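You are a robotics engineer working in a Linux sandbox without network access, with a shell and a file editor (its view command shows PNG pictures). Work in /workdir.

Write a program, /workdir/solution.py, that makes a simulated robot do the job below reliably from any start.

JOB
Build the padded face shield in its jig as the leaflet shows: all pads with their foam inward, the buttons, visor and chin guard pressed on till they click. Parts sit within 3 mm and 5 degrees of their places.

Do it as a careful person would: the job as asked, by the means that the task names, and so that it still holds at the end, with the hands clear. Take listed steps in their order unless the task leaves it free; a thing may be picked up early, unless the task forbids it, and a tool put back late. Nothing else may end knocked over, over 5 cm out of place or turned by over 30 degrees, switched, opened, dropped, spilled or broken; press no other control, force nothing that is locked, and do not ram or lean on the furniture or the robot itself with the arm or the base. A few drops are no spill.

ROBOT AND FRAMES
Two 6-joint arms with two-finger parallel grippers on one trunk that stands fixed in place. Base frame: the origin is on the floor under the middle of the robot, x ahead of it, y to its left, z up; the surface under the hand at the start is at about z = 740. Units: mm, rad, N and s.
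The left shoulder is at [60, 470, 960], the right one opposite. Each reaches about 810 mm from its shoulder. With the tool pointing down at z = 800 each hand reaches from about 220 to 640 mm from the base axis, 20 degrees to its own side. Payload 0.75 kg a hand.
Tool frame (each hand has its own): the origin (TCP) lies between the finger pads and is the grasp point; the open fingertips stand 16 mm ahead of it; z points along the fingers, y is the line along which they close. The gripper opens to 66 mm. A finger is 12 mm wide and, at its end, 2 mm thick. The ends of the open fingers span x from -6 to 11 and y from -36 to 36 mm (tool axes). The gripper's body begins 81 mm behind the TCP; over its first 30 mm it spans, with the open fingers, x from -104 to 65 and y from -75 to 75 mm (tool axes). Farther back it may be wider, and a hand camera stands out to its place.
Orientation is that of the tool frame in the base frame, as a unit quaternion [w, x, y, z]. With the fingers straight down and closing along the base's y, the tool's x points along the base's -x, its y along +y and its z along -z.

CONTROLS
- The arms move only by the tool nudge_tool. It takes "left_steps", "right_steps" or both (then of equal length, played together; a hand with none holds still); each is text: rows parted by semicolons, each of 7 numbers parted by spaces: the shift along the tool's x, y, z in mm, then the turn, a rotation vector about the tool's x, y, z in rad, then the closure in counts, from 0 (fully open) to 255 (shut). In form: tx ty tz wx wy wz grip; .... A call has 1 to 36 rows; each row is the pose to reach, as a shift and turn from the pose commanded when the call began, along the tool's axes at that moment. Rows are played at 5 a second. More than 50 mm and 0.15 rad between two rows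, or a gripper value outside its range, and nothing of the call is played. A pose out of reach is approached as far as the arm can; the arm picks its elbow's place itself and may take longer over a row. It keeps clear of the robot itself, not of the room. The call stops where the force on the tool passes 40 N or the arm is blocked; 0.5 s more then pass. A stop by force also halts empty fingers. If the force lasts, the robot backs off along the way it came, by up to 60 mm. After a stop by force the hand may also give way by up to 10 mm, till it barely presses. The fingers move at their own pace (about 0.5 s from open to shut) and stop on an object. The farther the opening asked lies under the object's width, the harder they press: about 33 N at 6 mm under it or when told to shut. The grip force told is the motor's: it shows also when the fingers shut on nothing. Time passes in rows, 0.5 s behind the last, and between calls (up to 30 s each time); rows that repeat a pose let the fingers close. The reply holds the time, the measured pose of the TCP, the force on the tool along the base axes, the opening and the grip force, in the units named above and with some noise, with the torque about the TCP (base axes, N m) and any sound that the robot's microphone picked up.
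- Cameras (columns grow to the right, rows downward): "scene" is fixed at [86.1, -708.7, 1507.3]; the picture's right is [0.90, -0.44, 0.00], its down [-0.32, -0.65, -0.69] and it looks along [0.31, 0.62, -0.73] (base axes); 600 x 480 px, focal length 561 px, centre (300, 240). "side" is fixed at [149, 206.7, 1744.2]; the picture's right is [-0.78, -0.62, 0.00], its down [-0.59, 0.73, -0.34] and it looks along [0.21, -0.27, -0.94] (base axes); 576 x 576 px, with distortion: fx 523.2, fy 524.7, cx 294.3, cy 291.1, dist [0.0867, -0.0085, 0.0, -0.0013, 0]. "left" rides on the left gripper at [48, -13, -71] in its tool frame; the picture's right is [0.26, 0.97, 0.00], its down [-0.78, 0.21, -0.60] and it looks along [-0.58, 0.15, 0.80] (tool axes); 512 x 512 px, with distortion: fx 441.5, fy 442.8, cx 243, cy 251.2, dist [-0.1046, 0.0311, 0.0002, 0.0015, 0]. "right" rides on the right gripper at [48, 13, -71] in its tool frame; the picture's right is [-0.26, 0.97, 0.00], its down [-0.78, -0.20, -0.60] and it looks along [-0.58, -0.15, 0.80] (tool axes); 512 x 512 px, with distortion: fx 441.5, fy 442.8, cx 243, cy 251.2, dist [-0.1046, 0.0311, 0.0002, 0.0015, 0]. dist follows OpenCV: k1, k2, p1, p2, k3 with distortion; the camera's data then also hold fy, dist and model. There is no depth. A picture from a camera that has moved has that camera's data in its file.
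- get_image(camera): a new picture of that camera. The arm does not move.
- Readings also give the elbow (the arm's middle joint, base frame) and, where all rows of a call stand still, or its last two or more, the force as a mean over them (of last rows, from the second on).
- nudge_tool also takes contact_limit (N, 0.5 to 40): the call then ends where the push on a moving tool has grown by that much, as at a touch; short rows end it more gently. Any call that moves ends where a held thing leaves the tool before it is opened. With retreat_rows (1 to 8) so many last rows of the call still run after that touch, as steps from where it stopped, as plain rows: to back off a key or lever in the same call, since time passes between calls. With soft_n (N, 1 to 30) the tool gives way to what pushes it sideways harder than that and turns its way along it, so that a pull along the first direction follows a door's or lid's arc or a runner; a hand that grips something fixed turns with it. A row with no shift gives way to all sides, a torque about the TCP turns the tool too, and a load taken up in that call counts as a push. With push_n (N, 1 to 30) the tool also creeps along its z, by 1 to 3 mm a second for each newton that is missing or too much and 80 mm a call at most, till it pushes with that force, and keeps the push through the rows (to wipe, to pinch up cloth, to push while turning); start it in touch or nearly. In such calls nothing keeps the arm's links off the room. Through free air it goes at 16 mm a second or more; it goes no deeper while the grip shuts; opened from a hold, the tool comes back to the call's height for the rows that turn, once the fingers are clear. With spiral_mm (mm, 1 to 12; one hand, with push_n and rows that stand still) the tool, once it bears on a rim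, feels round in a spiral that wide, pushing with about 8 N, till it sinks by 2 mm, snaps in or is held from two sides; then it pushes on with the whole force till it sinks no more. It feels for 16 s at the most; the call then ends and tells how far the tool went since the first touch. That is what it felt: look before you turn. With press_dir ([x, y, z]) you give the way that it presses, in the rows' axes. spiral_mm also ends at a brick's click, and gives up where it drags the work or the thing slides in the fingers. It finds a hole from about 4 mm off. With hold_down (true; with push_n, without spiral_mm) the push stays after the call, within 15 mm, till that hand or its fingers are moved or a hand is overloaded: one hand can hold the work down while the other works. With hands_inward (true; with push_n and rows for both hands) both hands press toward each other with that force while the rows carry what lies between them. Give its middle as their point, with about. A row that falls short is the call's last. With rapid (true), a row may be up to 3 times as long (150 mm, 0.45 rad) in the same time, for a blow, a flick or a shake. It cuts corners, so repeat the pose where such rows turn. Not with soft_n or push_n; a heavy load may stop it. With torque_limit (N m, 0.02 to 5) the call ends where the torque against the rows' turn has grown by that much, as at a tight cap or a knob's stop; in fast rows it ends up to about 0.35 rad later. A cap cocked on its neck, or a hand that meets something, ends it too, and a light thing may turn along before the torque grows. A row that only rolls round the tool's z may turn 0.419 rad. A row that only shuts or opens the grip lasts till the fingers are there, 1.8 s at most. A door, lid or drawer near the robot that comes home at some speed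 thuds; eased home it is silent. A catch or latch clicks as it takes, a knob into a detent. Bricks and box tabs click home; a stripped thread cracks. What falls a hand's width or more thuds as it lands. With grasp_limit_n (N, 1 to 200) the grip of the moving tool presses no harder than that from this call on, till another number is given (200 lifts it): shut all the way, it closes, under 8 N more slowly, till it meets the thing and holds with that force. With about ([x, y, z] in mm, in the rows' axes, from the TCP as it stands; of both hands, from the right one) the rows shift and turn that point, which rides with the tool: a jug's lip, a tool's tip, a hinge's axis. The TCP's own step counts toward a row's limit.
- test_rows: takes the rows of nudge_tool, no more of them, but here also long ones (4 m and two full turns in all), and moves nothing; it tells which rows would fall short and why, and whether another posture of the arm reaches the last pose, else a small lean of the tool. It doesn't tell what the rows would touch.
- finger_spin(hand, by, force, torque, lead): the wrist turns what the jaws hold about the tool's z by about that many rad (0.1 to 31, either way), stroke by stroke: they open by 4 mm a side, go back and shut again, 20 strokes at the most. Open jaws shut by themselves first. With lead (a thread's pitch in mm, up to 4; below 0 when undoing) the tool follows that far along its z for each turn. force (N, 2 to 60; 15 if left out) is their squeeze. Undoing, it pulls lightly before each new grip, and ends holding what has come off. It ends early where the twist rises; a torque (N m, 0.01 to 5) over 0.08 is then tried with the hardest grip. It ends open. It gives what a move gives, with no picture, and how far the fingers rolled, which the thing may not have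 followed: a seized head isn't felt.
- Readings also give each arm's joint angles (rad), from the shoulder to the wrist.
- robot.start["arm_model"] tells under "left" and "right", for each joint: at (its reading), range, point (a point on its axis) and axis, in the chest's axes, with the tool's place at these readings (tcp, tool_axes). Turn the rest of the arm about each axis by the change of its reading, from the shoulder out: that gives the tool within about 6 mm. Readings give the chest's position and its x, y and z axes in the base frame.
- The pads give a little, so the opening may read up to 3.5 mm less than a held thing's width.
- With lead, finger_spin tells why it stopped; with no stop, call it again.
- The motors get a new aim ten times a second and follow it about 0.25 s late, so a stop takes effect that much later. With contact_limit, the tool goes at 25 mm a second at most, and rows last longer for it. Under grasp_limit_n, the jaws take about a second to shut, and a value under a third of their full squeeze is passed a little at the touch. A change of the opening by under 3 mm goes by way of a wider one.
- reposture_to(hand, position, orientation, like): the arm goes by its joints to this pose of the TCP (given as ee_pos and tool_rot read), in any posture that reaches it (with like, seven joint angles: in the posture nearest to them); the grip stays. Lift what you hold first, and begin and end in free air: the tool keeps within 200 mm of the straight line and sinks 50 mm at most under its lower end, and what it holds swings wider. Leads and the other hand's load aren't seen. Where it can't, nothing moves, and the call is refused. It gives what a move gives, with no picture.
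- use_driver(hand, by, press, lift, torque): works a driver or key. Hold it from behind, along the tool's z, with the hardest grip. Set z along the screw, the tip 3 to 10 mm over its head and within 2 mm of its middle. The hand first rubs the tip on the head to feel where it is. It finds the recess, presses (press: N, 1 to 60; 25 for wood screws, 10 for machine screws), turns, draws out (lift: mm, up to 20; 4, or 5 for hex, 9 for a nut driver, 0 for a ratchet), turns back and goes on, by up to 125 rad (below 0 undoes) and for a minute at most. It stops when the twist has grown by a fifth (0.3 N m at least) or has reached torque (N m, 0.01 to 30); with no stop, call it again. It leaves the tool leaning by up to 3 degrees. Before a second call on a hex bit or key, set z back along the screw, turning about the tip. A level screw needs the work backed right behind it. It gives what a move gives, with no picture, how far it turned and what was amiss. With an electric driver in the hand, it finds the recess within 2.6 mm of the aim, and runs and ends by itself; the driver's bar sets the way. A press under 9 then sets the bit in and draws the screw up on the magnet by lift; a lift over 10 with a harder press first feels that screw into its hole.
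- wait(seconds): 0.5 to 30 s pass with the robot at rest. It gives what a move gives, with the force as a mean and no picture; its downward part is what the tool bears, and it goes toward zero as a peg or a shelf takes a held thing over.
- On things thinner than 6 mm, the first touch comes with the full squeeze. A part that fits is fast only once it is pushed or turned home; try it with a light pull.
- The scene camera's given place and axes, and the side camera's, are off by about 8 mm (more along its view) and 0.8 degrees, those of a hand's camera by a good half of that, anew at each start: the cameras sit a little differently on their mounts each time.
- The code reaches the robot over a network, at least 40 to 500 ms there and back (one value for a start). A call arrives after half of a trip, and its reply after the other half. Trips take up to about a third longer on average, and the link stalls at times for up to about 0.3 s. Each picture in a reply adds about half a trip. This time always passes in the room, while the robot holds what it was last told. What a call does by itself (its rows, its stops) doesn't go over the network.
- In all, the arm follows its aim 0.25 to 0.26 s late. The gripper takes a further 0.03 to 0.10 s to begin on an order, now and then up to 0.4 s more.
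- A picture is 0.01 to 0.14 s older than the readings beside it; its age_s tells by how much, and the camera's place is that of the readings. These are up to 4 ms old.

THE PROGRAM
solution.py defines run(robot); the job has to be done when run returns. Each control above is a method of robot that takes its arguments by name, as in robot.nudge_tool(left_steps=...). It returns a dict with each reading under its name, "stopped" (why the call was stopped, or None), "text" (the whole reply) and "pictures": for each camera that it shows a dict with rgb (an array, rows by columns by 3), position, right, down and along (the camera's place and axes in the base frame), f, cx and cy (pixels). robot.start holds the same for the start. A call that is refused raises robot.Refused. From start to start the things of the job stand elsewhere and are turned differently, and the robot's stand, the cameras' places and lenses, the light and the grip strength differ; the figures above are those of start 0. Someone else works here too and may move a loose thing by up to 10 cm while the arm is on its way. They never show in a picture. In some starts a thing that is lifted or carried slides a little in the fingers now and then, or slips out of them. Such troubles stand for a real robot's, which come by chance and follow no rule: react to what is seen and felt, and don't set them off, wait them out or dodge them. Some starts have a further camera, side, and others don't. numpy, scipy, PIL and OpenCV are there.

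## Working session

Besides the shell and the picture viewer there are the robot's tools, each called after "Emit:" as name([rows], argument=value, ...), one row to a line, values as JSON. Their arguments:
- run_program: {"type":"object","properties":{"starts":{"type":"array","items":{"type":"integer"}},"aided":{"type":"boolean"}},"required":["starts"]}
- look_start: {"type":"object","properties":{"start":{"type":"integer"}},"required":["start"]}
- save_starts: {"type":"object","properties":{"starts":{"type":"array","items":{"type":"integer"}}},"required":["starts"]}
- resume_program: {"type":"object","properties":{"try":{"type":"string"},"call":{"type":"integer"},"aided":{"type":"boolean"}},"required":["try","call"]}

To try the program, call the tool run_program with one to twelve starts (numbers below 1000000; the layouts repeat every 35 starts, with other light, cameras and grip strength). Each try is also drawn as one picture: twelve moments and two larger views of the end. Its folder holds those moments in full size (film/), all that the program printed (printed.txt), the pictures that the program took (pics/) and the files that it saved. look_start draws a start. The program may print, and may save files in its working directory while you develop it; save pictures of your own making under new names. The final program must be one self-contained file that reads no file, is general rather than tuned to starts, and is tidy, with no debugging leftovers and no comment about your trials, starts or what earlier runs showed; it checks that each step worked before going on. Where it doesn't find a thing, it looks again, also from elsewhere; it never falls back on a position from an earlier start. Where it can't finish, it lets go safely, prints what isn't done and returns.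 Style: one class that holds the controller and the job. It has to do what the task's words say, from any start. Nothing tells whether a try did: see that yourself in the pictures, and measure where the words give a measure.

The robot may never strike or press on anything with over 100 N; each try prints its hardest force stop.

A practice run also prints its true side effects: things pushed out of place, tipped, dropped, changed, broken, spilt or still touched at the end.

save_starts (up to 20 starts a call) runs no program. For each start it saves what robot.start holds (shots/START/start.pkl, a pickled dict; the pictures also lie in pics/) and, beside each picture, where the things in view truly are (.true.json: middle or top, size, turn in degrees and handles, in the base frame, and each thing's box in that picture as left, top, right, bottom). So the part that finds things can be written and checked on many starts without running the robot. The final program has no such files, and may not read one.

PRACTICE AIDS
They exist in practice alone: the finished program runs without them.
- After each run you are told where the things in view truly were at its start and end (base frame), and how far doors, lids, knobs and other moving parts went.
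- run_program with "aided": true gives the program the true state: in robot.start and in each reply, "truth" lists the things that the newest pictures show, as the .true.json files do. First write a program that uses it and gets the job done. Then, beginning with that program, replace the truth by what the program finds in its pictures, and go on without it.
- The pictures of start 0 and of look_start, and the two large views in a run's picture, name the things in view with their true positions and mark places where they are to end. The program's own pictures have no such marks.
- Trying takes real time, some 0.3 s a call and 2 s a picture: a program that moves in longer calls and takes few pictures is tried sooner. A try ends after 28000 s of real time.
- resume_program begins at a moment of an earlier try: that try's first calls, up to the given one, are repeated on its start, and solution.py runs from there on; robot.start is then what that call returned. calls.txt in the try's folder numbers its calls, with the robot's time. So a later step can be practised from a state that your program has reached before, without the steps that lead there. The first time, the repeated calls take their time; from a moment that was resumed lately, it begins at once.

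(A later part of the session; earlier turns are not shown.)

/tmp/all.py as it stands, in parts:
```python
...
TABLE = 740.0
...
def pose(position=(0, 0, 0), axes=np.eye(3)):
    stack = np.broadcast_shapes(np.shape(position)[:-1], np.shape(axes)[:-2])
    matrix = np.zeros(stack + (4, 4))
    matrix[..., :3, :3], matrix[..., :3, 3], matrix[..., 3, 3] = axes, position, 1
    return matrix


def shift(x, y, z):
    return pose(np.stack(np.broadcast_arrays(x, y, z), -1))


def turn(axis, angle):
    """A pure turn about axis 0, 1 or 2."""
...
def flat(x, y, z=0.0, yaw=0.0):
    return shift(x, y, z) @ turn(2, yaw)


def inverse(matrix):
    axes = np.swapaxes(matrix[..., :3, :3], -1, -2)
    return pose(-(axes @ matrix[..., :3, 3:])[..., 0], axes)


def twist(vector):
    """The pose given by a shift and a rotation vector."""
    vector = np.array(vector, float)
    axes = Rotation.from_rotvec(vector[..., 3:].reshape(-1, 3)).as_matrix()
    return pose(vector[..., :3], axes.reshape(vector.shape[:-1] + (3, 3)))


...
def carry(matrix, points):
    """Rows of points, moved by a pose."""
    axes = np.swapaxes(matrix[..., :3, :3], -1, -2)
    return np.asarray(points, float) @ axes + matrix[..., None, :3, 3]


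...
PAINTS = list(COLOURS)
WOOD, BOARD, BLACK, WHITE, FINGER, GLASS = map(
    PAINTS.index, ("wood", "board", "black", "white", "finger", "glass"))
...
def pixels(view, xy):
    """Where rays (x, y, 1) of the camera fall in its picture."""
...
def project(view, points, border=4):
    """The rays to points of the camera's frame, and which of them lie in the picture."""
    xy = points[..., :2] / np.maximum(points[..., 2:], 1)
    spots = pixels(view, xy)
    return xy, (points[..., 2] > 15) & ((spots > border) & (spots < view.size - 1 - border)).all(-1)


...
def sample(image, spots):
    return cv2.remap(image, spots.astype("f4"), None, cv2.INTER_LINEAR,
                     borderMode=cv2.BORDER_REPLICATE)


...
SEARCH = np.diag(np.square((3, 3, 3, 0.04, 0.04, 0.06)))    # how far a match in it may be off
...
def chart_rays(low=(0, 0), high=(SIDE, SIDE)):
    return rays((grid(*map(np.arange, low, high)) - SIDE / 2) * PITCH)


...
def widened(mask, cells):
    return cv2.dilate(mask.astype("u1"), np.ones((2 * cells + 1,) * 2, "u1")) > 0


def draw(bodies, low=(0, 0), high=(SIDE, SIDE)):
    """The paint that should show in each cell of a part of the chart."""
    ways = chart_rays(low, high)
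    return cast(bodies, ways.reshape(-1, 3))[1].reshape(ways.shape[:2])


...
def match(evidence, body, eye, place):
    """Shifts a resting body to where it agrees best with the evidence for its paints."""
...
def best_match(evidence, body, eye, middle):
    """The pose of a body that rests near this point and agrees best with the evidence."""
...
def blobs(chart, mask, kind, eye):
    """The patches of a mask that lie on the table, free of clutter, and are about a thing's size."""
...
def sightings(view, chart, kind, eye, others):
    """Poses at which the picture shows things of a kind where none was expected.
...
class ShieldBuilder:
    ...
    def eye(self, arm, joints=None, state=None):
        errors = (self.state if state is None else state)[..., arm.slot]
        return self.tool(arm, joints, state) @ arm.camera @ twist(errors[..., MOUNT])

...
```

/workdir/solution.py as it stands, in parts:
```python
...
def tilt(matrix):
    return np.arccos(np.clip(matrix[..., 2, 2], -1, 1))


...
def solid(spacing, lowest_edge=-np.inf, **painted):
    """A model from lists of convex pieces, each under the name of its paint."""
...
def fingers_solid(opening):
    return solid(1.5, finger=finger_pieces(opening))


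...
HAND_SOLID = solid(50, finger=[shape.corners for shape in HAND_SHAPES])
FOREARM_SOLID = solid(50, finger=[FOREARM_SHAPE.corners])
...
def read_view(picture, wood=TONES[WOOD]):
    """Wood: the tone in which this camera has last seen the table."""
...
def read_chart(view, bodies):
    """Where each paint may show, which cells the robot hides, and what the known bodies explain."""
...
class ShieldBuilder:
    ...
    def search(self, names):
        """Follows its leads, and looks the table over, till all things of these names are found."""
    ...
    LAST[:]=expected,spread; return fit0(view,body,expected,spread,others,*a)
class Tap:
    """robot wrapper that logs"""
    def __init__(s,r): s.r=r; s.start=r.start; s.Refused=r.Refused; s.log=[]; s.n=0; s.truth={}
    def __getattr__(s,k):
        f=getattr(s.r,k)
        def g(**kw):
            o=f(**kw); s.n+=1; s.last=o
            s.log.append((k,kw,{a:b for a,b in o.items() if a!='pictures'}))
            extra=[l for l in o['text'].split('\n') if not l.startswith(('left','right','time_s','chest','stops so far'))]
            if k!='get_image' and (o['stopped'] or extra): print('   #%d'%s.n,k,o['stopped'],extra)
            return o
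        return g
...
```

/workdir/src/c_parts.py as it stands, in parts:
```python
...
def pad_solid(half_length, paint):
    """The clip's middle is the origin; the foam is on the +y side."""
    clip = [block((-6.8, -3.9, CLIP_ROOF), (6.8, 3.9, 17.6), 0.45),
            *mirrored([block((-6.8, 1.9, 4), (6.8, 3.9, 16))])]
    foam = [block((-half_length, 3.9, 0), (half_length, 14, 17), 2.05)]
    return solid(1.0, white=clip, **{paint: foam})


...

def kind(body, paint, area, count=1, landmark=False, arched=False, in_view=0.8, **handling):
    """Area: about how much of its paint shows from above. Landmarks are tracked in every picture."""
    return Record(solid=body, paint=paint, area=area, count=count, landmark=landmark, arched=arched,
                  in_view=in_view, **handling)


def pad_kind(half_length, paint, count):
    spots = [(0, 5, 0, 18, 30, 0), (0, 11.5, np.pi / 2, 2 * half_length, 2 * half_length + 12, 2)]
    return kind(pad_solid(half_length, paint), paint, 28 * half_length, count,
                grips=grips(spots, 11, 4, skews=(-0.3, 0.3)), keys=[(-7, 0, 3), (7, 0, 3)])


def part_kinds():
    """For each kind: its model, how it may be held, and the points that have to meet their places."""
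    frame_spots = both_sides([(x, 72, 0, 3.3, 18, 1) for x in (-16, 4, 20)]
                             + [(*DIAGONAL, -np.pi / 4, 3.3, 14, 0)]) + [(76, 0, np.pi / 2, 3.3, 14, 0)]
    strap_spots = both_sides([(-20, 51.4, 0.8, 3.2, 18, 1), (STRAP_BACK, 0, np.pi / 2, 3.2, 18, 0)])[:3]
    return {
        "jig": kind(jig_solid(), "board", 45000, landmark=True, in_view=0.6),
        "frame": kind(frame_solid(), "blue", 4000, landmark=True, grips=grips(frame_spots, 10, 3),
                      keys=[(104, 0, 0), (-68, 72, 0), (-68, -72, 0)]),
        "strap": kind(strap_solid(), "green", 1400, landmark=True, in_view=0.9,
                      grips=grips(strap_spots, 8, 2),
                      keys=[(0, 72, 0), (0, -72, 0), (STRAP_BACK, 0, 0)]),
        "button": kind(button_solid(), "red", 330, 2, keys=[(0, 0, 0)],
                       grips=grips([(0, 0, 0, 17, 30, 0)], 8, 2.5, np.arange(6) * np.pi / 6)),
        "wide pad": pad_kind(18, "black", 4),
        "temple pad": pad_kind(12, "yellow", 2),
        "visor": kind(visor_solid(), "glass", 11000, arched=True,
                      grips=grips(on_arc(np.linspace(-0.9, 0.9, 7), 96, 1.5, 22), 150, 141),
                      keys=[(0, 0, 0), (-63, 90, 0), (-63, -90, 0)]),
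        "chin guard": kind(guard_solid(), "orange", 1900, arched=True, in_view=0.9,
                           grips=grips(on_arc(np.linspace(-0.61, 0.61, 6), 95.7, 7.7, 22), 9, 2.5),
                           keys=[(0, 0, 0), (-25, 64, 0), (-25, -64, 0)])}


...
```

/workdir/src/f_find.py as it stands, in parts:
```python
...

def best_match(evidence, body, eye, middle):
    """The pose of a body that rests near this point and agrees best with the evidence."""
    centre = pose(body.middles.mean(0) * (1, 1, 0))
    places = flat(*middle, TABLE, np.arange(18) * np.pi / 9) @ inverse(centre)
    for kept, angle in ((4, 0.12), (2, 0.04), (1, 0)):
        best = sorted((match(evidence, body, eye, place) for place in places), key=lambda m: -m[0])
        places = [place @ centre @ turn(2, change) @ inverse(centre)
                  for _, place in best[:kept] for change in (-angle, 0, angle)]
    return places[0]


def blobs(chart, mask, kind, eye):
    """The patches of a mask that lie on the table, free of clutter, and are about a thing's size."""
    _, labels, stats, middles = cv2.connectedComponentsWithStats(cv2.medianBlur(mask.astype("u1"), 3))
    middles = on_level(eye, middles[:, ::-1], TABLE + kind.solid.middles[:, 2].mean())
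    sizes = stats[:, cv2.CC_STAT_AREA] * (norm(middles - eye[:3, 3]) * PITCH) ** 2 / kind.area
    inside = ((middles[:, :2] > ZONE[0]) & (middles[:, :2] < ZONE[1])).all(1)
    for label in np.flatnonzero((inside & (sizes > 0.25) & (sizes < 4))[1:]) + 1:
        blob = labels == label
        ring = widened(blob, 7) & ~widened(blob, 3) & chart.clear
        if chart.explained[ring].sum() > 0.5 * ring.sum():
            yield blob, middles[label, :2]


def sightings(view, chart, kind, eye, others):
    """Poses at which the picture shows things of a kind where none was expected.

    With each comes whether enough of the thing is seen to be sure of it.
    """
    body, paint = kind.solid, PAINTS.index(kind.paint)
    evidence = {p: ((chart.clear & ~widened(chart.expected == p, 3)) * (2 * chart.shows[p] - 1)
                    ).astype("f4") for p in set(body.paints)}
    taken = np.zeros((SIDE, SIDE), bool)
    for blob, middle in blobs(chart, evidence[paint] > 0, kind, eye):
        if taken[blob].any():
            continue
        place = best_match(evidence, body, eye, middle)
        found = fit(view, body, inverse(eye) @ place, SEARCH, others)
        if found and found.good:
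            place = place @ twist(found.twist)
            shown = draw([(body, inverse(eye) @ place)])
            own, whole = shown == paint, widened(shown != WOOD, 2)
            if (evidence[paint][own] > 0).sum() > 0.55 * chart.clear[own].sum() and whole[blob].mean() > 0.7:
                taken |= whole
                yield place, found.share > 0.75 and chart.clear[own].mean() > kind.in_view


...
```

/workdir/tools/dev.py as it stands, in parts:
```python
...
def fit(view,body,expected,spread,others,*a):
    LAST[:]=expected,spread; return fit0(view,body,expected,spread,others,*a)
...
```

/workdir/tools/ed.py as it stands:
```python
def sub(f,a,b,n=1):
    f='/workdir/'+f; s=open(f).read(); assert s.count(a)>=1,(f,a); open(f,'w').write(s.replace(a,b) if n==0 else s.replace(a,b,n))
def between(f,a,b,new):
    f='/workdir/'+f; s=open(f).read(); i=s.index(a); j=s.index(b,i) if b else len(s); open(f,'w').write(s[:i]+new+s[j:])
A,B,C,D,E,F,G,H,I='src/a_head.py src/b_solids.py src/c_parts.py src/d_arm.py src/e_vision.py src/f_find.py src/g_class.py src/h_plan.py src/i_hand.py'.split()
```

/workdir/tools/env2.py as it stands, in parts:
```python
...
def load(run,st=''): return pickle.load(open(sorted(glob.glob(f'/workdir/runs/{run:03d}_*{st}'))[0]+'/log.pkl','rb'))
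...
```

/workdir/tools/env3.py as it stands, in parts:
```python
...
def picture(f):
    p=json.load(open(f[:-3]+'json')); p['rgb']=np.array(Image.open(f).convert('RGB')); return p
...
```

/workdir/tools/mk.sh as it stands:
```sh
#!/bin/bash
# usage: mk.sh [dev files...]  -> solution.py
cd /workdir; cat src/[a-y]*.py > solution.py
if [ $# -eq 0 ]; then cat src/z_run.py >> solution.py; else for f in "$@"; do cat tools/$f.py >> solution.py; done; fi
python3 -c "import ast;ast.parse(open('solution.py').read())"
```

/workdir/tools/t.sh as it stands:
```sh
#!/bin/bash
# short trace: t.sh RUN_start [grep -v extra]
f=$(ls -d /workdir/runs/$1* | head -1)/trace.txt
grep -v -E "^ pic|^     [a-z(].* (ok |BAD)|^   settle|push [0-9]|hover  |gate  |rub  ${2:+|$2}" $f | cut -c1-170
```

```bash
cd /workdir && grep -c "left the tool" runs/03[0-9]_start*/trace.txt runs/04*_start*/trace.txt | grep -v ":0"; cat /tmp/sl2.py; cat tools/fall.py; python3 /tmp/sl2.py 2>&1 | tail -40
```

```text
runs/036_start1/trace.txt:2
runs/037_start6/trace.txt:4
import re,glob,sys
import numpy as np
for d in sorted(glob.glob(sys.argv[1])):
    L=open(d+'/trace.txt').read().split('\n'); held=False; out=[]
    for l in L:
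        m=re.search(r'#(\d+) ===== (\w+ ?\w*) (left|right)',l)
        if m: n,cur,hand=m.group(1),m.group(2),m.group(3)[0]; held=False
        if ' picked ' in l: held=True; tot=np.zeros(3); k=0; mx=0; gaps=[float(l.split()[-1])]
        if l.startswith(' pic'): first=True
        if held and (' gate ' in l or l.startswith('Setback') or 'DROP' in l):
            held=False
            if np.linalg.norm(tot)>3 and mx>8: out.append('#%s %s %s s%.0f gap %.1f..%.1f'%(n,cur,tot.round(1),mx,gaps[0],gaps[-1]))
        if held:
            if ' push ' in l: gaps.append(float(l.split()[-1]))
            m=re.match(r'     %s ok  share (\S+) n (\d+) surprise (\S+) \[(.*?)\]'%cur,l)
            if m and first: first=False; tot+=np.array(m.group(4).split(),float); mx=max(mx,float(m.group(3)))
            if re.match(r'     %s BAD'%cur,l) : first=False
            if 'refind' in l and cur in l and 'True' in l: out.append(l.strip()[:60])
    if out: print(d[5:],' | '.join(out))
class Fall(Dev):
    """lets parts fall over their seats and leaves them there, to see how they land"""
    KINDS=('button','wide pad','temple pad','chin guard')
    def __init__(s,robot):
        super().__init__(robot); s.rng=np.random.default_rng(int(abs(robot.start['left_ee_pos'][0])*10))
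    def put(s,thing,seat):
        if thing.name not in s.KINDS: return super().put(thing,seat)
        arm=thing.holder; s.lift(thing); s.line_up(thing,seat)
        if s.rng.random()<0.6: s.settle(arm,*s.carrying(thing,s.over(seat,seat.gate+s.rng.uniform(2,9))),0.8,2)
        P=s.where(thing); rel=inverse(s.over(seat))@P
        s.fingers(arm,arm.gap+5); s.anchor(thing,seat.place,base=seat.on); s.rise(arm,50)
        T=s.robot.get_image(camera=s.other(arm).name).get('truth',[]); s.np+=1; s.pics.append(None)
        s.park(s.other(arm)); n0=s.np
        for k in range(2): s.overlook(arm,P[:2,3],280)
        T+=s.robot.last.get('truth',[])
        T=[t for t in T if t['name'] in NAMES and NAMES[t['name']][0]==thing.name]
        t=min(T,key=lambda t:norm(np.array(t['centre'][:2])-P[:2,3]),default=None)
        s.say('DROP',thing.name,'from',show(rel),'pics',n0+1,s.np,t and ((np.array(t['centre'])-carry(s.where(seat.on)@seat.place,thing.solid.hull.corners).mean(0)).round(),t['centre'][2],'tilt',t['tilt']))
        return True
Dev0=Dev; Dev=Fall
Traceback (most recent call last):
  File "/tmp/sl2.py", line 3, in <module>
    for d in sorted(glob.glob(sys.argv[1])):
                              ~~~~~~~~^^^
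IndexError: list index out of range
```

```bash
cd /workdir && python3 /tmp/sl2.py 'runs/0[34][0139]_start*' | cut -c1-330; tools/t.sh 037_start6 | grep -n -B8 -A12 "left the tool" | cut -c1-150 | head -50
```

```text
15-   #59 picked [-0.1  0.  -0. ] gap 2.4
16-      lineup   #61 (-61.5 270.8 21.5 | 0.0 0.7 yaw 86.7) doubt 1.44 sdz 1.5 F [ 1.4 -0.5 -8.1] gap 2.4
17-      pressed  #86 (0.4 -0.4 1.7 | -0.8 0.2 yaw -0.2) doubt 0.57 sdz 0.5 F [  7.7 -10.9  -0.8] gap 2.4
18-      end2     #91 (-0.8 0.1 0.5 | -0.2 -0.1 yaw -0.3) doubt 0.20 sdz 0.2
19-   #91 frame misfit 0.53 (-0.8 0.1 0.5 | -0.2 -0.1 yaw -0.3) 
20-   #96 ===== strap left cost 2.0 w 3.2 lean 21 cant 0 skew -0 [569. 140.]
21-   #108 picked [-1.9  0.   0.5] gap 2.4
22-      lineup   #110 (191.2 209.5 17.2 | 0.3 0.1 yaw 0.2) doubt 0.82 sdz 0.8 F [ 3.8 -2.9 -7.3] gap 2.4
23:   #118 nudge_tool stopped in row 2 (left hand): the held thing left the tool; the commanded pose is now the measured one ['stopped in row 2 (left 
24:Setback: the left arm was stopped: stopped in row 2 (left hand): the held thing left the tool; the commanded pose is now the measured one.
25:   #119 nudge_tool stopped in row 1 (left hand): the held thing left the tool; the commanded pose is now the measured one ['stopped in row 1 (left 
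26:Setback: the right arm was stopped: stopped in row 1 (left hand): the held thing left the tool; the commanded pose is now the measured one.
27-   #119 forget strap [378.19 -68.86]
28-   #123 frame misfit 0.45 (-0.6 0.0 0.2 | -0.1 -0.0 yaw -0.3) 
29-   #126 new strap (400.4 -68.7 740.0 | 0.0 -0.0 yaw -0.3)
30-   #128 ===== strap right cost 3.0 w 3.2 lean 7 cant 0 skew 0 [378. -69.]
31-   #140 picked [ 0.5  0.  -4.9] gap 2.4
32-      lineup   #142 (0.6 -7.3 18.6 | 0.5 -0.1 yaw 0.8) doubt 0.71 sdz 1.3 F [-0.3  0.4 -6.6] gap 2.4
33-   #148 refind strap left True (-1.8 5.6 14.1 | -1.4 -0.3 yaw -0.7)
34-      pressed  #172 (0.7 0.4 -0.4 | -0.5 0.7 yaw -0.1) doubt 0.56 sdz 0.6 F [-1.7 -2.7  8. ] gap 2.4
35-      end2     #177 (0.6 1.0 1.1 | 0.5 -0.0 yaw 0.0) doubt 0.38 sdz 0.5
36-   #177 KNOCK 2 cost 1.9152465836005135
37-   #177 ===== frame right cost 1.9 w 3.3 lean 7 cant 0 skew -0 [517. -69.]
38-   #190 picked [-0.4  0.   0.2] gap 2.4Traceback (most recent call last):
  File "/tmp/sl2.py", line 4, in <module>
    L=open(d+'/trace.txt').read().split('\n'); held=False; out=[]
      ~~~~^^^^^^^^^^^^^^^^
FileNotFoundError: [Errno 2] No such file or directory: 'runs/030_start33/trace.txt'
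```

```bash
cd /workdir && for g in 031 033 036 037 038 039 040; do python3 /tmp/sl2.py "runs/${g}_start*" | cut -c1-260; done; awk '/#108 picked/,/#119 forget/' runs/037_start6/trace.txt | cut -c1-150 | grep -v "^     [bwjft]"
```

```text
031_start10 #773 visor [-2.2  0.2  4.1] s29 gap 0.0..0.0
031_start11 #560 visor [-5.2 -7.4 -0.2] s10 gap 0.0..0.0
031_start15 #84 strap [-0.5 -0.9 -3.3] s22 gap 2.3..2.3 | #400 refind wide pad right True (0.0 -0.2 -0.5 | -0.6 -0.4 y | #760 visor [-2.2  0.2  2.9] s26 gap 1.1..1.1
031_start20 #606 temple pad [-0.8  0.1  3.2] s14 gap 17.2..17.2 | #790 refind chin guard right True (-0.4 -9.4 -1.0 | 1.1 0.0 
031_start4 #499 temple pad [-1.4 -0.2  2.7] s9 gap 17.4..17.2 | #549 temple pad [ 3.5 -0.3  1. ] s18 gap 17.6..17.6
031_start5 #225 refind button right True (0.8 0.1 1.7 | 0.2 -0.1 yaw 0. | #475 visor [-7.1 -8.9 -5.6] s20 gap 0.1..0.1
033_start117 #136 refind button right True (-0.3 0.1 0.7 | -0.4 -3.9 yaw  | #549 visor [-2.2 -1.3  2.9] s32 gap 0.8..0.4
033_start119 #401 wide pad [ 3.8 -0.2  1.2] s11 gap 17.8..17.6 | #601 visor [1.3 4.2 4.6] s8 gap 0.5..0.5
033_start120 #597 refind visor right True (-1.7 1.3 3.3 | 0.1 0.5 yaw 0.7 | #577 visor [-1.2 -0.5 -3.4] s8 gap 0.9..0.9
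033_start122 #593 visor [ 2.3 -1.2  2.1] s32 gap 0.7..0.7
033_start126 #247 refind wide pad right True (0.9 1.9 -0.3 | 0.2 1.6 yaw 
033_start128 #617 visor [-1.7  3.5  0.3] s21 gap 0.0..0.3 | #659 chin guard [-0.4 -1.  -3.3] s29 gap 6.8..6.5
033_start131 #569 refind visor left True (-1.2 -1.2 3.9 | -0.4 0.2 yaw -0
036_start1 #349 refind button right True (-2.9 -0.1 2.2 | 1.1 20.6 yaw  | #828 wide pad [-2.   2.9 -1.1] s24 gap 17.2..17.2
036_start2 #202 button [0.1 0.1 3.1] s9 gap 15.9..15.9 | #1061 refind wide pad right True (-13.0 0.3 1.2 | 0.2 0.9 ya
036_start8 #59 frame [-0.4  1.3 -6.6] s16 gap 2.2..2.2 | #550 wide pad [3.4 0.4 0.9] s21 gap 17.2..17.2
037_start0 #449 refind frame right True (2.6 -7.3 7.7 | -0.9 -0.1 yaw - | #814 refind chin guard right True (-2.8 -7.2 -19.5 | -22.2 8
037_start6 #96 strap [-0.3 -2.  -5.8] s24 gap 2.4..2.1 | #148 refind strap left True (-1.8 5.6 14.1 | -1.4 -0.3 yaw - | #200 refind frame left True (-3.5 -2.9 2.9 | -1.3 1.6 yaw -2 | #256 refind frame right True (2.0 0.8 -9.2 | -0.3 -1.3 yaw - | #241 frame [-2
037_start9 #98 strap [ 0.5 -1.  -5.1] s18 gap 2.6..2.6 | #672 refind chin guard right True (-1.9 -4.4 -15.9 | -14.6 7
038_start6 #115 frame [-2.3  0.8 -6.9] s21 gap 2.4..2.4
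038_start9 #399 visor [-3.2 -1.1 -2.6] s30 gap 0.6..0.3 | #448 chin guard [-1.8 -0.2  3.1] s33 gap 6.7..6.7
039_start140 #97 strap [ 0.2 -0.8 -4.2] s10 gap 2.3..2.3
039_start142 #80 strap [ 0.8 -0.  -5.7] s28 gap 2.4..2.4
039_start144 #417 refind wide pad left True (7.9 0.0 -3.1 | -0.2 0.8 yaw 
039_start146 #514 visor [-0.9 -1.5  2.8] s16 gap 0.8..0.8
039_start147 #566 visor [-2.1 -1.8 -1.2] s9 gap 0.0..0.0
039_start148 #85 strap [-0.1  1.9 -7.1] s26 gap 2.6..2.2 | #681 chin guard [-0.2  0.4 -6.4] s9 gap 6.6..6.6
039_start149 #578 visor [-4.  -4.1 -3.4] s30 gap 0.8..0.4
039_start150 #128 strap [ 1.  -1.2 -6.7] s16 gap 2.2..2.2 | #520 refind temple pad right True (5.6 0.3 0.4 | -0.1 4.6 ya
039_start151 #670 visor [ -6.2 -10.8  -2.3] s15 gap 0.2..0.2 | #713 refind visor right True (-26.2 -34.7 -16.5 | -12.6 9.4 
040_start0 #625 visor [-1.6 -0.8  2.8] s11 gap 0.0..0.0
040_start20 #354 refind wide pad right True (-0.5 -5.6 13.5 | -6.6 0.3 y | #741 temple pad [-1.2 -1.6  3.2] s10 gap 17.2..17.2 | #1114 visor [-2.  -5.4  5.3] s13 gap 0.7..0.3
040_start4 #360 wide pad [-3.4  0.1  0.6] s9 gap 17.6..17.6
   #108 picked [-1.9  0.   0.5] gap 2.4
      push 0   #109 (191.7 209.7 17.0 | 0.3 0.2 yaw 0.5) doubt 1.92 sdz 1.2 F [ 3.8 -2.9 -7.3] gap 2.4
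 pic o030_l #110 (553.8 139.2 792.7 | -0.1 21.2 yaw 90.1) gap 2.4
     strap ok  share 0.97 n 33 surprise 0.0 [ 0.  -0.   0.1] [ 0.  -0.  -0.1]
     visor ok  share 1.00 n 22 surprise 0.2 [-0.1 -0.3 -0.4] [-0.  0. -0.]
      lineup   #110 (191.2 209.5 17.2 | 0.3 0.1 yaw 0.2) doubt 0.82 sdz 0.8 F [ 3.8 -2.9 -7.3] gap 2.4
 pic o031_l #112 (358.7 -69.0 810.8 | -0.4 21.4 yaw 89.7) gap 2.1
     strap ok  share 0.71 n 15 surprise 19.7 [-0.6  0.1 -1.1] [-3.6  0.2  0.5]
     chin guard ok  share 1.00 n 24 surprise 0.1 [-0.  -0.4  0.1] [-0.  -0.  -0.1]
 pic o032_r #115 (431.0 -144.2 881.0 | 33.9 -49.7 yaw -158.5) gap 66.1
     strap ok  share 1.00 n 213 surprise 24.4 [ 0.3 -2.1 -4.8] [ 2.  -0.2  0.1]
      hover    #115 (-1.2 -3.3 31.3 | 1.9 0.2 yaw 0.0) doubt 0.39 sdz 0.4 F [-7.1 12.6  0.9] gap 2.1
      push 0   #116 (0.9 0.3 30.2 | -0.1 -0.1 yaw 0.2) doubt 0.60 sdz 0.6 F [ 12.2 -18.1  -5.4] gap 2.1
      push 0   #117 (-0.3 0.5 29.9 | -0.1 0.2 yaw -0.0) doubt 0.61 sdz 0.6 F [-4.9  6.3 -2.5] gap 2.1
   settle 2 calls, left 0.80 [-0.32  0.53  1.95]
   #118 nudge_tool stopped in row 2 (left hand): the held thing left the tool; the commanded pose is now the measured one ['stopped in row 2 (left han
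Setback: the left arm was stopped: stopped in row 2 (left hand): the held thing left the tool; the commanded pose is now the measured one.
   #119 nudge_tool stopped in row 1 (left hand): the held thing left the tool; the commanded pose is now the measured one ['stopped in row 1 (left han
Setback: the right arm was stopped: stopped in row 1 (left hand): the held thing left the tool; the commanded pose is now the measured one.
   #119 forget strap [378.19 -68.86]
```

```bash
cd /workdir && cat > /tmp/e.py <<'E'
exec(open('/workdir/tools/ed.py').read())
S='src/h_survey.py'; J='src/j_job.py'
between(F,'def best_match(','def blobs(','''def best_match(evidence, body, eye, middle, rest):
    """The pose of a body that rests so near this point and agrees best with the evidence, scored."""
    centre = inverse(rest) @ pose(carry(rest, body.middles).mean(0) * (1, 1, 0))
    places = flat(*middle, TABLE, np.arange(18) * np.pi / 9) @ inverse(centre)
    for kept, angle in ((4, 0.12), (2, 0.04), (1, 0)):
        best = sorted((match(evidence, body, eye, place) for place in places), key=lambda m: -m[0])
        places = [place @ centre @ turn(2, change) @ inverse(centre)
                  for _, place in best[:kept] for change in (-angle, 0, angle)]
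    return best[0]


''')
sub(F,'def sightings(view, chart, kind, eye, others):','def sightings(view, chart, kind, eye, others, rests):')
sub(F,'''        place = best_match(evidence, body, eye, middle)
''','''        place = max((best_match(evidence, body, eye, middle, rest) for rest in rests),
                    key=lambda m: m[0])[1]
''')
sub(C,'''def kind(body, paint, area, count=1, landmark=False, arched=False, in_view=0.8, **handling):
    """Area: about how much of its paint shows from above. Landmarks are tracked in every picture."""
    return Record(solid=body, paint=paint, area=area, count=count, landmark=landmark, arched=arched,
                  in_view=in_view, **handling)
''','''def kind(body, paint, area, count=1, landmark=False, arched=False, in_view=0.8, tipped=(), **handling):
    """Area: about how much of its paint shows from above. Landmarks are tracked in every picture.

    Tipped: poses other than upright in which it may come to rest when it falls.
    """
    return Record(solid=body, paint=paint, area=area, count=count, landmark=landmark, arched=arched,
                  in_view=in_view, rests=[np.eye(4), *tipped], **handling)
''')
between(C,'def pad_kind(','def part_kinds(','''def pad_kind(half_length, paint, count):
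    """It is held across its clip or by the ends of its foam; when it lies on that, near the clip."""
    spots = [(0, 5, 0, 18, 30, 0)] + [(0, y, np.pi / 2, 2 * half_length, 2 * half_length + 12, cost)
                                      for y, cost in ((11.5, 2), (4, 20))]
    return kind(pad_solid(half_length, paint), paint, 28 * half_length, count,
                tipped=[shift(0, 0, 14) @ turn(0, -np.pi / 2)],
                grips=grips(spots, 11, 4, skews=(-0.3, 0.3)), keys=[(-7, 0, 3), (7, 0, 3)])


''')
E
python3 /tmp/e.py; tools/mk.sh dev x11; cat tools/ov.py; ls runs/038_start0/pics | head -5; grep -n "def read_view" -A22 src/e_vision.py; grep -n "FINGERTIPS\|def finger_shapes" -A1 src/[a-d]*.py
```

```text
import sys,glob,cv2,numpy as np
# usage: ov.py run[_start] n n n ... [-s size] 
a=sys.argv[1:]; size=700
if '-s' in a: i=a.index('-s'); size=int(a[i+1]); del a[i:i+2]
r=a[0].split('_'); d=sorted(glob.glob('/workdir/runs/%03d_*%s'%(int(r[0]),'start'+r[1] if len(r)>1 else '')))[0]
ims=[]
for n in a[1:]:
    n,*c=n.split(':'); f=glob.glob(d+'/o%03d_*.jpg'%int(n))[0]; im=cv2.imread(f)
    if c: x,y,w=map(int,c); im=im[y:y+w,x:x+w]
    im=cv2.resize(im,(size,size),interpolation=cv2.INTER_AREA if im.shape[0]>size else cv2.INTER_CUBIC); cv2.putText(im,f[-10:-4],(5,20),0,0.7,(255,255,255),2); ims.append(im)
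cols=min(len(ims),max(1,1500//size))
while len(ims)%cols: ims.append(ims[0]*0)
cv2.imwrite('/workdir/v/a.png',np.vstack([np.hstack(ims[i:i+cols]) for i in range(0,len(ims),cols)]))
000_left.json
000_left.png
000_right.json
000_right.png
000_scene.json
23:def read_view(picture, wood=TONES[WOOD]):
24-    """Wood: the tone in which this camera has last seen the table."""
25-    rgb = picture["rgb"].astype("f4")
26-    return Record(rgb=rgb, wood=wood, tones=tones(cv2.GaussianBlur(rgb, (0, 0), 1.2)),
27-                  size=np.array(rgb.shape[1::-1]), centre=np.array([picture["cx"], picture["cy"]]),
28-                  focal=np.array([picture["f"], picture.get("fy", picture["f"])]),
29-                  lens=np.array(picture.get("dist", [0] * 5), float))
30-
31-
32-def pixels(view, xy):
33-    """Where rays (x, y, 1) of the camera fall in its picture."""
34-    x, y = xy[..., 0], xy[..., 1]
35-    k1, k2, p1, p2, k3 = view.lens
36-    square = np.minimum(x * x + y * y, 1.5)
37-    gain = 1 + square * (k1 + square * (k2 + square * k3))
38-    return view.centre + view.focal * np.stack(
39-        [x * gain + 2 * p1 * x * y + p2 * (square + 2 * x * x),
40-         y * gain + 2 * p2 * x * y + p1 * (square + 2 * y * y)], -1)
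41-
42-
43-def project(view, points, border=4):
44-    """The rays to points of the camera's frame, and which of them lie in the picture."""
45-    xy = points[..., :2] / np.maximum(points[..., 2:], 1)
src/d_arm.py:5:FINGERTIPS = shift(3, 0, 13)      # where the fingers bear on a part, in the tool frame
src/d_arm.py-6-CLOSURES = ((0, 10, 19, 35, 50, 66), (255, 220, 180, 120, 60, 0))   # opening against counts
--
src/d_arm.py:86:    tips = (forward(side, joints + 1e-4 * np.eye(7, 6, -1))[1] @ FINGERTIPS)[:, :3, 3]
src/d_arm.py-87-    return (tips[1:] - tips[0]) / 1e-4 @ force / STIFFNESS
--
src/d_arm.py:123:def finger_shapes(opening):
src/d_arm.py-124-    return [convex(piece) for piece in finger_pieces(opening, 1.5)]
```

```bash
cd /workdir && ls runs/038_start0/pics | sed -n '6,12p;60,64p'; cat runs/038_start0/pics/001_right.json 2>/dev/null | head -30; grep -n "def finger_pieces" -A14 src/d_arm.py; sed -n '/^def fit/,$p' src/e_vision.py
```

```text
000_scene.png
000_side.json
000_side.png
007_right.json
007_right.png
011_left.json
011_left.png
121_left.png
124_right.json
124_right.png
129_left.json
129_left.png
109:def finger_pieces(opening, margin=0.0):
110-    """The two fingers, each a wedge."""
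111-    sections = ((16, (-1.85 - margin, 8.15 + margin), (0, 1.6 + margin / 2)),
112-                (-60, (-28.1 - margin, 23.6 + margin), (7, 33.85 + margin)))
113-    return mirrored([np.array([(x, opening / 2 + y, z) for z, xs, ys in sections
114-                               for x in xs for y in ys])])
115-
116-
117-@functools.lru_cache(maxsize=None)
118-def fingers_solid(opening):
119-    return solid(1.5, finger=finger_pieces(opening))
120-
121-
122-@functools.lru_cache(maxsize=None)
123-def finger_shapes(opening):
def fit(view, body, expected, spread, others, found=np.zeros(6)):
    """Fits a body to the picture's edges, from its expected pose and that pose's covariance.

    Gives the twist found, what the edges tell about it, and the share of the outline that was seen;
    None where too little of the body is in view.
    """
    line = outline(view, body, expected @ twist(found), others)
    if len(line.xy) < 12:
        return None
    trust = np.linalg.inv(spread + np.diag(np.repeat((1e-4, 1e-8), 3)))
    doubt = np.sqrt(np.percentile(dot(line.slopes @ spread, line.slopes), 90))
    reaches = [r for r in (16, 10, 6) if r < 4 * doubt] + [4, 3, 2]
    if doubt > 2.5:
        moved = line.normals @ slide(view, line, min(3.5 * doubt, 80))
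        found = found + np.linalg.solve(9 * trust + line.slopes.T @ line.slopes, line.slopes.T @ moved)
    for reach in reaches:
        if found.any():
            line = outline(view, body, expected @ twist(found), others)
        if len(line.xy) < 12:
            return None
        offsets, seen = find_edges(view, line, reach)
        misfit = offsets
        for width in (reach / 2, reach / 3, max(reach / 5, 0.6)):
            weights = seen / (1 + (misfit / width) ** 2) / max(0.7, reach / 4) ** 2
            common = weights / (weights.sum() + BLOOM ** -2)
            weighted = weights[:, None] * (line.slopes - common @ line.slopes)
            told = weighted.T @ line.slopes
            change = np.linalg.solve(told + trust, weighted.T @ offsets - trust @ found)
            misfit = offsets - line.slopes @ change
            misfit -= common @ misfit
        found = untwist(twist(found) @ twist(change))
    close, surprise = seen & (abs(misfit) < 1.2), found @ trust @ found
    share = close.sum() / max(12, (close | ~line.faint).sum())
    return Record(twist=found, told=told, pull=(told + trust) @ found, share=share,
                  count=close.sum(), surprise=surprise, line=line,
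                  good=bool(share > 0.55 and close.sum() >= 12 and surprise < SURPRISE))


def best_fit(view, body, expected, spread, others, tries):
    """The best of several fits, each but the first begun at a pose drawn from the covariance."""
    starts = np.random.default_rng(0).multivariate_normal(np.zeros(6), spread, tries, method="eigh")
    starts[0] = 0
    fits = filter(None, (fit(view, body, expected, spread, others, start) for start in starts))
    return max(fits, key=lambda found: found.count * found.share ** 2, default=None)
```

```bash
cd /workdir && cat > /tmp/ly.py <<'E'
import re,sys,json,pickle,glob
src=open('/workdir/solution.py').read(); exec(src[:src.index('class Tap')])
from PIL import Image
K=part_kinds(); tiles=[]
for st in (0,6,9,11):
    d='/workdir/runs/038_start%d/'%st; L=pickle.load(open(d+'log.pkl','rb'))
    for l in open(d+'trace.txt'):
        m=re.search(r'DROP (wide pad|temple pad) .*pics (\d+) (\d+) \(array\(\[(.*?)\]\).*tilt\', (\d+)',l)
        if not m: continue
        name=m.group(1); out=[]
        for n in (int(m.group(2)),int(m.group(3))):
            P=L['pics'][n-1]; fs=[f for f in L['fits'] if f['pic']==n and f['name']=='jig']
            if not fs: out.append('nojig'); continue
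            f=fs[0]; base=d+'pics/%03d_%s'%(P['n'],P['hand']); pic=json.load(open(base+'.json')); pic=pic.get('camera',pic) if isinstance(pic.get('camera'),dict) else pic
            pic['rgb']=np.array(Image.open(base+'.png').convert('RGB')); view=read_view(pic); eye=f['eye']
            def body(n): return K[n].solid if n in K else HAND_SOLID if n=='hand' else FOREARM_SOLID if n=='forearm' else fingers_solid(n[1])
            bodies=[(body(a),p) for a,p in f['others'] if not (a in('wide pad','temple pad') and (eye@p)[2,3]>745)]+[(K['jig'].solid,f['after'])]
            read_chart(view,bodies); jig=eye@f['after']; res=[]
            t0=time.process_time()
            for place,sure in sightings(view,read_chart(view,bodies),K[name],eye,bodies,K[name].rests):
                c=carry(place,K[name].solid.hull.corners); c=(c.min(0)+c.max(0))/2; r=carry(inverse(jig),c[None])[0]
                if abs(r[:2]).max()<125: res.append('%s t%.0f%s'%(r.round(),np.degrees(tilt(place)),'' if sure else '?'))
            out.append(' '.join(res))
        print(st,name[0],m.group(2),'tilt',m.group(5),'|',' | '.join(out))
E
python3 /tmp/ly.py
```

```text
Traceback (most recent call last):
  File "/tmp/ly.py", line 14, in <module>
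    f=fs[0]; base=d+'pics/%03d_%s'%(P['n'],P['hand']); pic=json.load(open(base+'.json')); pic=pic.get('camera',pic) if isinstance(pic.get('camera'),dict) else pic
                                                                     ~~~~^^^^^^^^^^^^^^
FileNotFoundError: [Errno 2] No such file or directory: '/workdir/runs/038_start0/pics/227_right.json'
```

```bash
cd /workdir && ls runs/038_start0/pics | grep png | tr '\n' ' ' | cut -c1-900; echo; grep -E " pic o0(0[1-4]|5[5-9]|6[0-2])" runs/038_start0/trace.txt | cut -c1-20; cat runs/038_start0/pics/007_right.json | tr -d '\n ' | cut -c1-500
```

```text
000_left.png 000_right.png 000_scene.png 000_side.png 007_right.png 011_left.png 014_left.png 017_left.png 020_left.png 026_right.png 028_right.png 031_right.png 033_right.png 036_right.png 039_right.png 044_left.png 047_left.png 057_left.png 060_left.png 067_left.png 070_right.png 076_left.png 077_right.png 098_left.png 099_right.png 103_left.png 105_left.png 113_left.png 116_left.png 121_left.png 124_right.png 129_left.png 130_right.png 156_left.png 157_right.png 162_right.png 168_left.png 178_left.png 181_left.png 184_left.png 186_left.png 189_right.png 194_right.png 197_left.png 199_left.png 200_right.png 205_right.png 209_right.png 216_right.png 219_right.png 223_right.png 225_left.png 230_left.png 233_right.png 236_right.png 237_left.png 239_right.png 241_right.png 247_right.png 250_right.png 253_right.png 255_left.png 258_left.png 261_right.png 263_right.png 264_left.png 267_right

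 pic o001_r #5 (449.
 pic o002_l #8 (396.
 pic o003_l #10 (483
 pic o004_l #12 (296
 pic o055_r #214 (44
 pic o056_r #217 (45
 pic o057_r #219 (53
 pic o058_l #221 (44
 pic o060_r #227 (51
 pic o061_r #229 (44
 pic o062_l #230 (29
{"position":[449.7,-86.5,1096.1],"right":[1.0,-0.0,0.0014],"down":[-0.0,-1.0,0.0033],"along":[0.0014,-0.0033,-1.0],"f":441.5,"cx":243.0,"cy":251.2,"fy":442.8,"dist":[-0.1046,0.0311,0.0002,0.0015,0],"model":"radial","age_s":0.056}
```

```bash
cd /workdir && sed -i "s|base=d+'pics/%03d_%s'%(P\['n'\],P\['hand'\]);|base=[x for x in sorted(glob.glob(d+'pics/*.png'),key=lambda x:int(x.split('/')[-1].split('_')[0])) if '/000_' not in x][n-1][:-4]; assert base.endswith(P['hand']);|" /tmp/ly.py && python3 /tmp/ly.py
```

```text
0 w 60 tilt 90 | [53. -0. 14.] t89 | 
0 w 70 tilt 90 |  | 
0 w 80 tilt 90 |  | 
0 w 90 tilt 90 | [-83.  -3.  11.] t90 [ 40. -39.  10.] t89? | [-86.  -3.  11.] t90
0 t 100 tilt 90 |  | [ 2. 57. 11.] t88?
0 t 110 tilt 90 | [ 3. 62.  9.] t88 | [ 7. 59. 10.] t91? [  6. -59.  10.] t91
6 w 90 tilt 90 |  | [53.  2. 10.] t89
6 w 100 tilt 90 |  | 
6 w 110 tilt 3 | [ 45. -42.  12.] t2 | 
6 w 120 tilt 3 |  | [ 62. -48.  10.] t0
6 t 130 tilt 90 | [-2. 53. 11.] t92 | 
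6 t 140 tilt 90 | [  0. -53.  10.] t90 | 
9 w 71 tilt 3 |  | 
9 w 81 tilt 3 |  | 
9 w 91 tilt 90 | [60.  4.  9.] t0? [ 39. -40.   9.] t90 | 
9 w 101 tilt 90 | [ 49. -44.  10.] t90 [82.  0.  9.] t1 | [-96.   0.  10.] t90
9 t 111 tilt 90 |  | 
9 t 121 tilt 3 | [-2. 56.  9.] t90 [ -0. -65.   5.] t5 | [-1. 57.  9.] t90 [  1. -65.   7.] t5
11 w 62 tilt 90 | [56. -1. 13.] t90 | 
11 w 72 tilt 90 |  | 
11 w 82 tilt 90 |  | 
11 w 92 tilt 90 | [-80.   2.  12.] t90 | [-82.   6.  10.] t90
11 t 107 tilt 90 |  | 
11 t 117 tilt 90 | [ 3. 56.  8.] t91 | 
```

```bash
cd /workdir && cat > /tmp/ly2.py <<'E'
s=open('/tmp/ly.py').read()
a=s.index("            t0=time"); b=s.index("            out.append(' '.join(res))")
s=s[:a]+'''            kind=K[name]; chart=read_chart(view,bodies); body_,paint=kind.solid,PAINTS.index(kind.paint)
            ev={p:((chart.clear&~widened(chart.expected==p,3))*(2*chart.shows[p]-1)).astype('f4') for p in set(body_.paints)}
            for blob,middle in blobs(chart,ev[paint]>0,kind,eye):
                r=carry(inverse(jig),np.array([[*middle,748]]))[0]
                if abs(r[:2]).max()>125: continue
                place=max((best_match(ev,body_,eye,middle,rest) for rest in kind.rests),key=lambda m:m[0])[1]
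                found=fit(view,body_,inverse(eye)@place,SEARCH,bodies)
                if not found: res.append('none'); continue
                place=place@twist(found.twist); shown=draw([(body_,inverse(eye)@place)]); own,whole=shown==paint,widened(shown!=WOOD,2)
                res.append('[%.0f %.0f t%.0f sh%.2f su%.0f ev%.2f wh%.2f cl%.2f]'%(*r[:2],np.degrees(tilt(place)),found.share,found.surprise,(ev[paint][own]>0).sum()/max(1,chart.clear[own].sum()),whole[blob].mean(),chart.clear[own].mean()))
            if st in(0,11) and len(tiles)<24 and n==int(m.group(2)):
                xy=project(view,100*chart_rays())[0]; im=sample(view.rgb,pixels(view,xy)).astype('u1'); im2=im.copy(); im2[ev[paint]>0]=(255,0,255); tiles+=[im[70:230,70:230],im2[70:230,70:230]]
'''+s[b:]
s+='''
T=np.vstack([np.hstack(tiles[i:i+6]) for i in range(0,24,6)]); cv2.imwrite('/workdir/v/a.png',cv2.resize(T[...,::-1],None,fx=1.5,fy=1.5))
'''
exec(s)
E
rm -f v/a.png; python3 /tmp/ly2.py
```

```text
0 w 60 tilt 90 | none none [53 13 t89 sh0.80 su3 ev0.82 wh1.00 cl1.00] [53 -13 t90 sh0.80 su3 ev0.81 wh1.00 cl1.00] none none | [53 12 t90 sh0.50 su1 ev0.83 wh1.00 cl1.00]
0 w 70 tilt 90 | none none | [51 12 t90 sh0.67 su5 ev0.84 wh0.61 cl1.00] [84 -0 t90 sh0.61 su2 ev0.95 wh0.00 cl1.00]
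0 w 80 tilt 90 | [66 57 t89 sh0.46 su1 ev0.81 wh0.00 cl1.00] [87 3 t90 sh0.60 su11 ev0.83 wh0.00 cl1.00] [61 -57 t90 sh0.62 su1 ev0.89 wh0.00 cl1.00] | [41 1 t90 sh0.61 su0 ev0.85 wh0.33 cl1.00]
0 w 90 tilt 90 | [-88 -2 t90 sh0.95 su1 ev0.78 wh1.00 cl1.00] [30 -40 t89 sh0.74 su1 ev0.92 wh1.00 cl0.88] | [-89 -2 t90 sh0.76 su1 ev0.82 wh0.98 cl1.00] [35 49 t90 sh0.13 su0 ev0.87 wh0.74 cl1.00] [52 11 t90 sh0.45 su1 ev0.87 wh0.70 cl0.92]
0 t 100 tilt 90 | [-5 54 t90 sh0.46 su5 ev0.59 wh1.00 cl1.00] | [13 55 t88 sh0.75 su2 ev0.62 wh1.00 cl1.00]
0 t 110 tilt 90 | [4 53 t88 sh0.97 su4 ev0.87 wh1.00 cl1.00] | [-2 54 t91 sh0.63 su3 ev0.84 wh1.00 cl1.00] [-5 -59 t91 sh0.85 su4 ev0.57 wh1.00 cl1.00]
6 w 90 tilt 90 | [51 23 t90 sh0.93 su3 ev0.81 wh0.36 cl1.00] [61 57 t0 sh0.11 su1 ev0.63 wh0.00 cl1.00] [87 5 t90 sh0.93 su4 ev0.81 wh0.00 cl1.00] none | [57 -4 t89 sh0.97 su2 ev0.75 wh1.00 cl1.00]
6 w 100 tilt 90 | [45 26 t90 sh0.21 su0 ev0.89 wh0.56 cl1.00] | [37 46 t89 sh0.14 su17 ev0.37 wh0.45 cl1.00] none
6 w 110 tilt 3 | [44 -40 t2 sh0.84 su2 ev0.66 wh1.00 cl1.00] none [43 32 t90 sh0.24 su1 ev0.89 wh0.90 cl1.00] | [60 60 t90 sh0.35 su1 ev0.83 wh0.00 cl1.00] [66 -58 t0 sh0.24 su1 ev0.93 wh0.00 cl1.00] [86 1 t0 sh0.00 su0 ev0.94 wh0.00 cl1.00]
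6 w 120 tilt 3 | [47 19 t90 sh0.68 su0 ev0.94 wh0.53 cl1.00] none [-92 -1 t1 sh1.00 su2 ev0.54 wh1.00 cl1.00] | [47 18 t4 sh0.68 su3 ev0.79 wh0.55 cl1.00] [52 -47 t0 sh1.00 su0 ev0.90 wh0.84 cl1.00] none none
6 t 130 tilt 90 | [8 53 t92 sh0.81 su3 ev0.59 wh1.00 cl1.00] | [-10 54 t89 sh0.35 su6 ev0.54 wh1.00 cl1.00]
6 t 140 tilt 90 | [-7 51 t1 sh0.58 su4 ev0.44 wh0.89 cl0.79] [-10 -54 t90 sh0.95 su1 ev0.74 wh1.00 cl1.00] none | 
9 w 71 tilt 3 | [61 60 t0 sh0.11 su1 ev0.46 wh0.00 cl1.00] [61 5 t0 sh0.66 su2 ev0.99 wh0.63 cl1.00] [85 0 t0 sh0.66 su2 ev0.99 wh0.03 cl1.00] [66 -57 t1 sh0.26 su8 ev0.67 wh0.03 cl1.00] | [55 24 t0 sh0.00 su0 ev0.82 wh0.39 cl1.00] none [88 20 t0 sh0.12 su0 ev0.97 wh0.00 cl1.00] none
9 w 81 tilt 3 | none [68 -2 t1 sh0.35 su2 ev0.76 wh0.80 cl1.00] | [61 17 t1 sh0.19 su12 ev0.79 wh0.46 cl1.00]
9 w 91 tilt 90 | none [64 2 t0 sh0.57 su0 ev0.80 wh1.00 cl1.00] [31 -51 t90 sh0.90 su3 ev0.68 wh1.00 cl1.00] [49 -32 t0 sh0.60 su0 ev0.80 wh0.00 cl1.00] | [8 -78 t1 sh0.33 su2 ev0.75 wh0.24 cl1.00] [62 -62 t89 sh0.51 su10 ev0.81 wh0.00 cl1.00] [88 -3 t1 sh0.59 su0 ev0.98 wh0.10 cl1.00]
9 w 101 tilt 90 | none [39 -45 t90 sh0.77 su1 ev0.87 wh0.90 cl1.00] [70 2 t1 sh0.88 su0 ev0.78 wh0.94 cl1.00] | [-117 7 t90 sh0.95 su1 ev0.81 wh0.00 cl1.00] [-98 13 t90 sh0.95 su2 ev0.81 wh1.00 cl1.00] [-96 -13 t90 sh0.95 su2 ev0.81 wh1.00 cl1.00] none
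9 t 111 tilt 90 |  | [-9 53 t91 sh0.28 su3 ev0.48 wh0.91 cl1.00]
9 t 121 tilt 3 | [8 53 t90 sh0.85 su2 ev0.59 wh1.00 cl1.00] [0 -61 t5 sh0.96 su6 ev0.92 wh1.00 cl1.00] | [0 52 t90 sh0.93 su0 ev0.85 wh1.00 cl1.00] [1 -60 t5 sh0.97 su6 ev0.91 wh1.00 cl1.00] [-14 -120 t0 sh0.10 su3 ev0.39 wh0.76 cl1.00]
11 w 62 tilt 90 | [58 11 t90 sh0.98 su2 ev0.78 wh1.00 cl1.00] [57 -15 t90 sh0.98 su3 ev0.78 wh1.00 cl1.00] [57 -73 t1 sh0.44 su5 ev0.36 wh1.00 cl1.00] | [58 12 t90 sh0.55 su1 ev0.77 wh1.00 cl1.00] [58 -14 t90 sh0.52 su1 ev0.77 wh1.00 cl1.00] none
11 w 72 tilt 90 | [44 37 t90 sh0.44 su5 ev0.97 wh0.39 cl1.00] [64 57 t89 sh0.52 su3 ev0.82 wh0.00 cl1.00] [57 -16 t90 sh0.41 su0 ev0.82 wh1.00 cl1.00] [91 3 t90 sh0.41 su0 ev0.83 wh0.00 cl1.00] | [40 46 t90 sh0.00 su0 ev0.83 wh0.77 cl1.00] [55 6 t90 sh0.34 su0 ev0.87 wh0.79 cl1.00]
11 w 82 tilt 90 | [67 57 t90 sh0.22 su0 ev0.85 wh0.00 cl1.00] [88 1 t90 sh0.37 su1 ev0.89 wh0.00 cl1.00] [62 -59 t90 sh0.45 su3 ev0.85 wh0.00 cl1.00] | none [29 -46 t90 sh0.25 su2 ev0.57 wh0.00 cl1.00]
11 w 92 tilt 90 | [-84 4 t90 sh0.97 su2 ev0.82 wh1.00 cl1.00] none | [6 -77 t4 sh0.38 su13 ev0.60 wh0.11 cl1.00] [-85 -7 t90 sh0.76 su0 ev0.80 wh1.00 cl1.00] none
11 t 107 tilt 90 | [11 53 t89 sh0.42 su10 ev0.55 wh1.00 cl1.00] | [-6 54 t90 sh0.89 su4 ev0.53 wh1.00 cl1.00]
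11 t 117 tilt 90 | [12 54 t91 sh0.92 su1 ev0.81 wh1.00 cl1.00] [-7 55 t91 sh0.90 su6 ev0.81 wh1.00 cl1.00] | 
```

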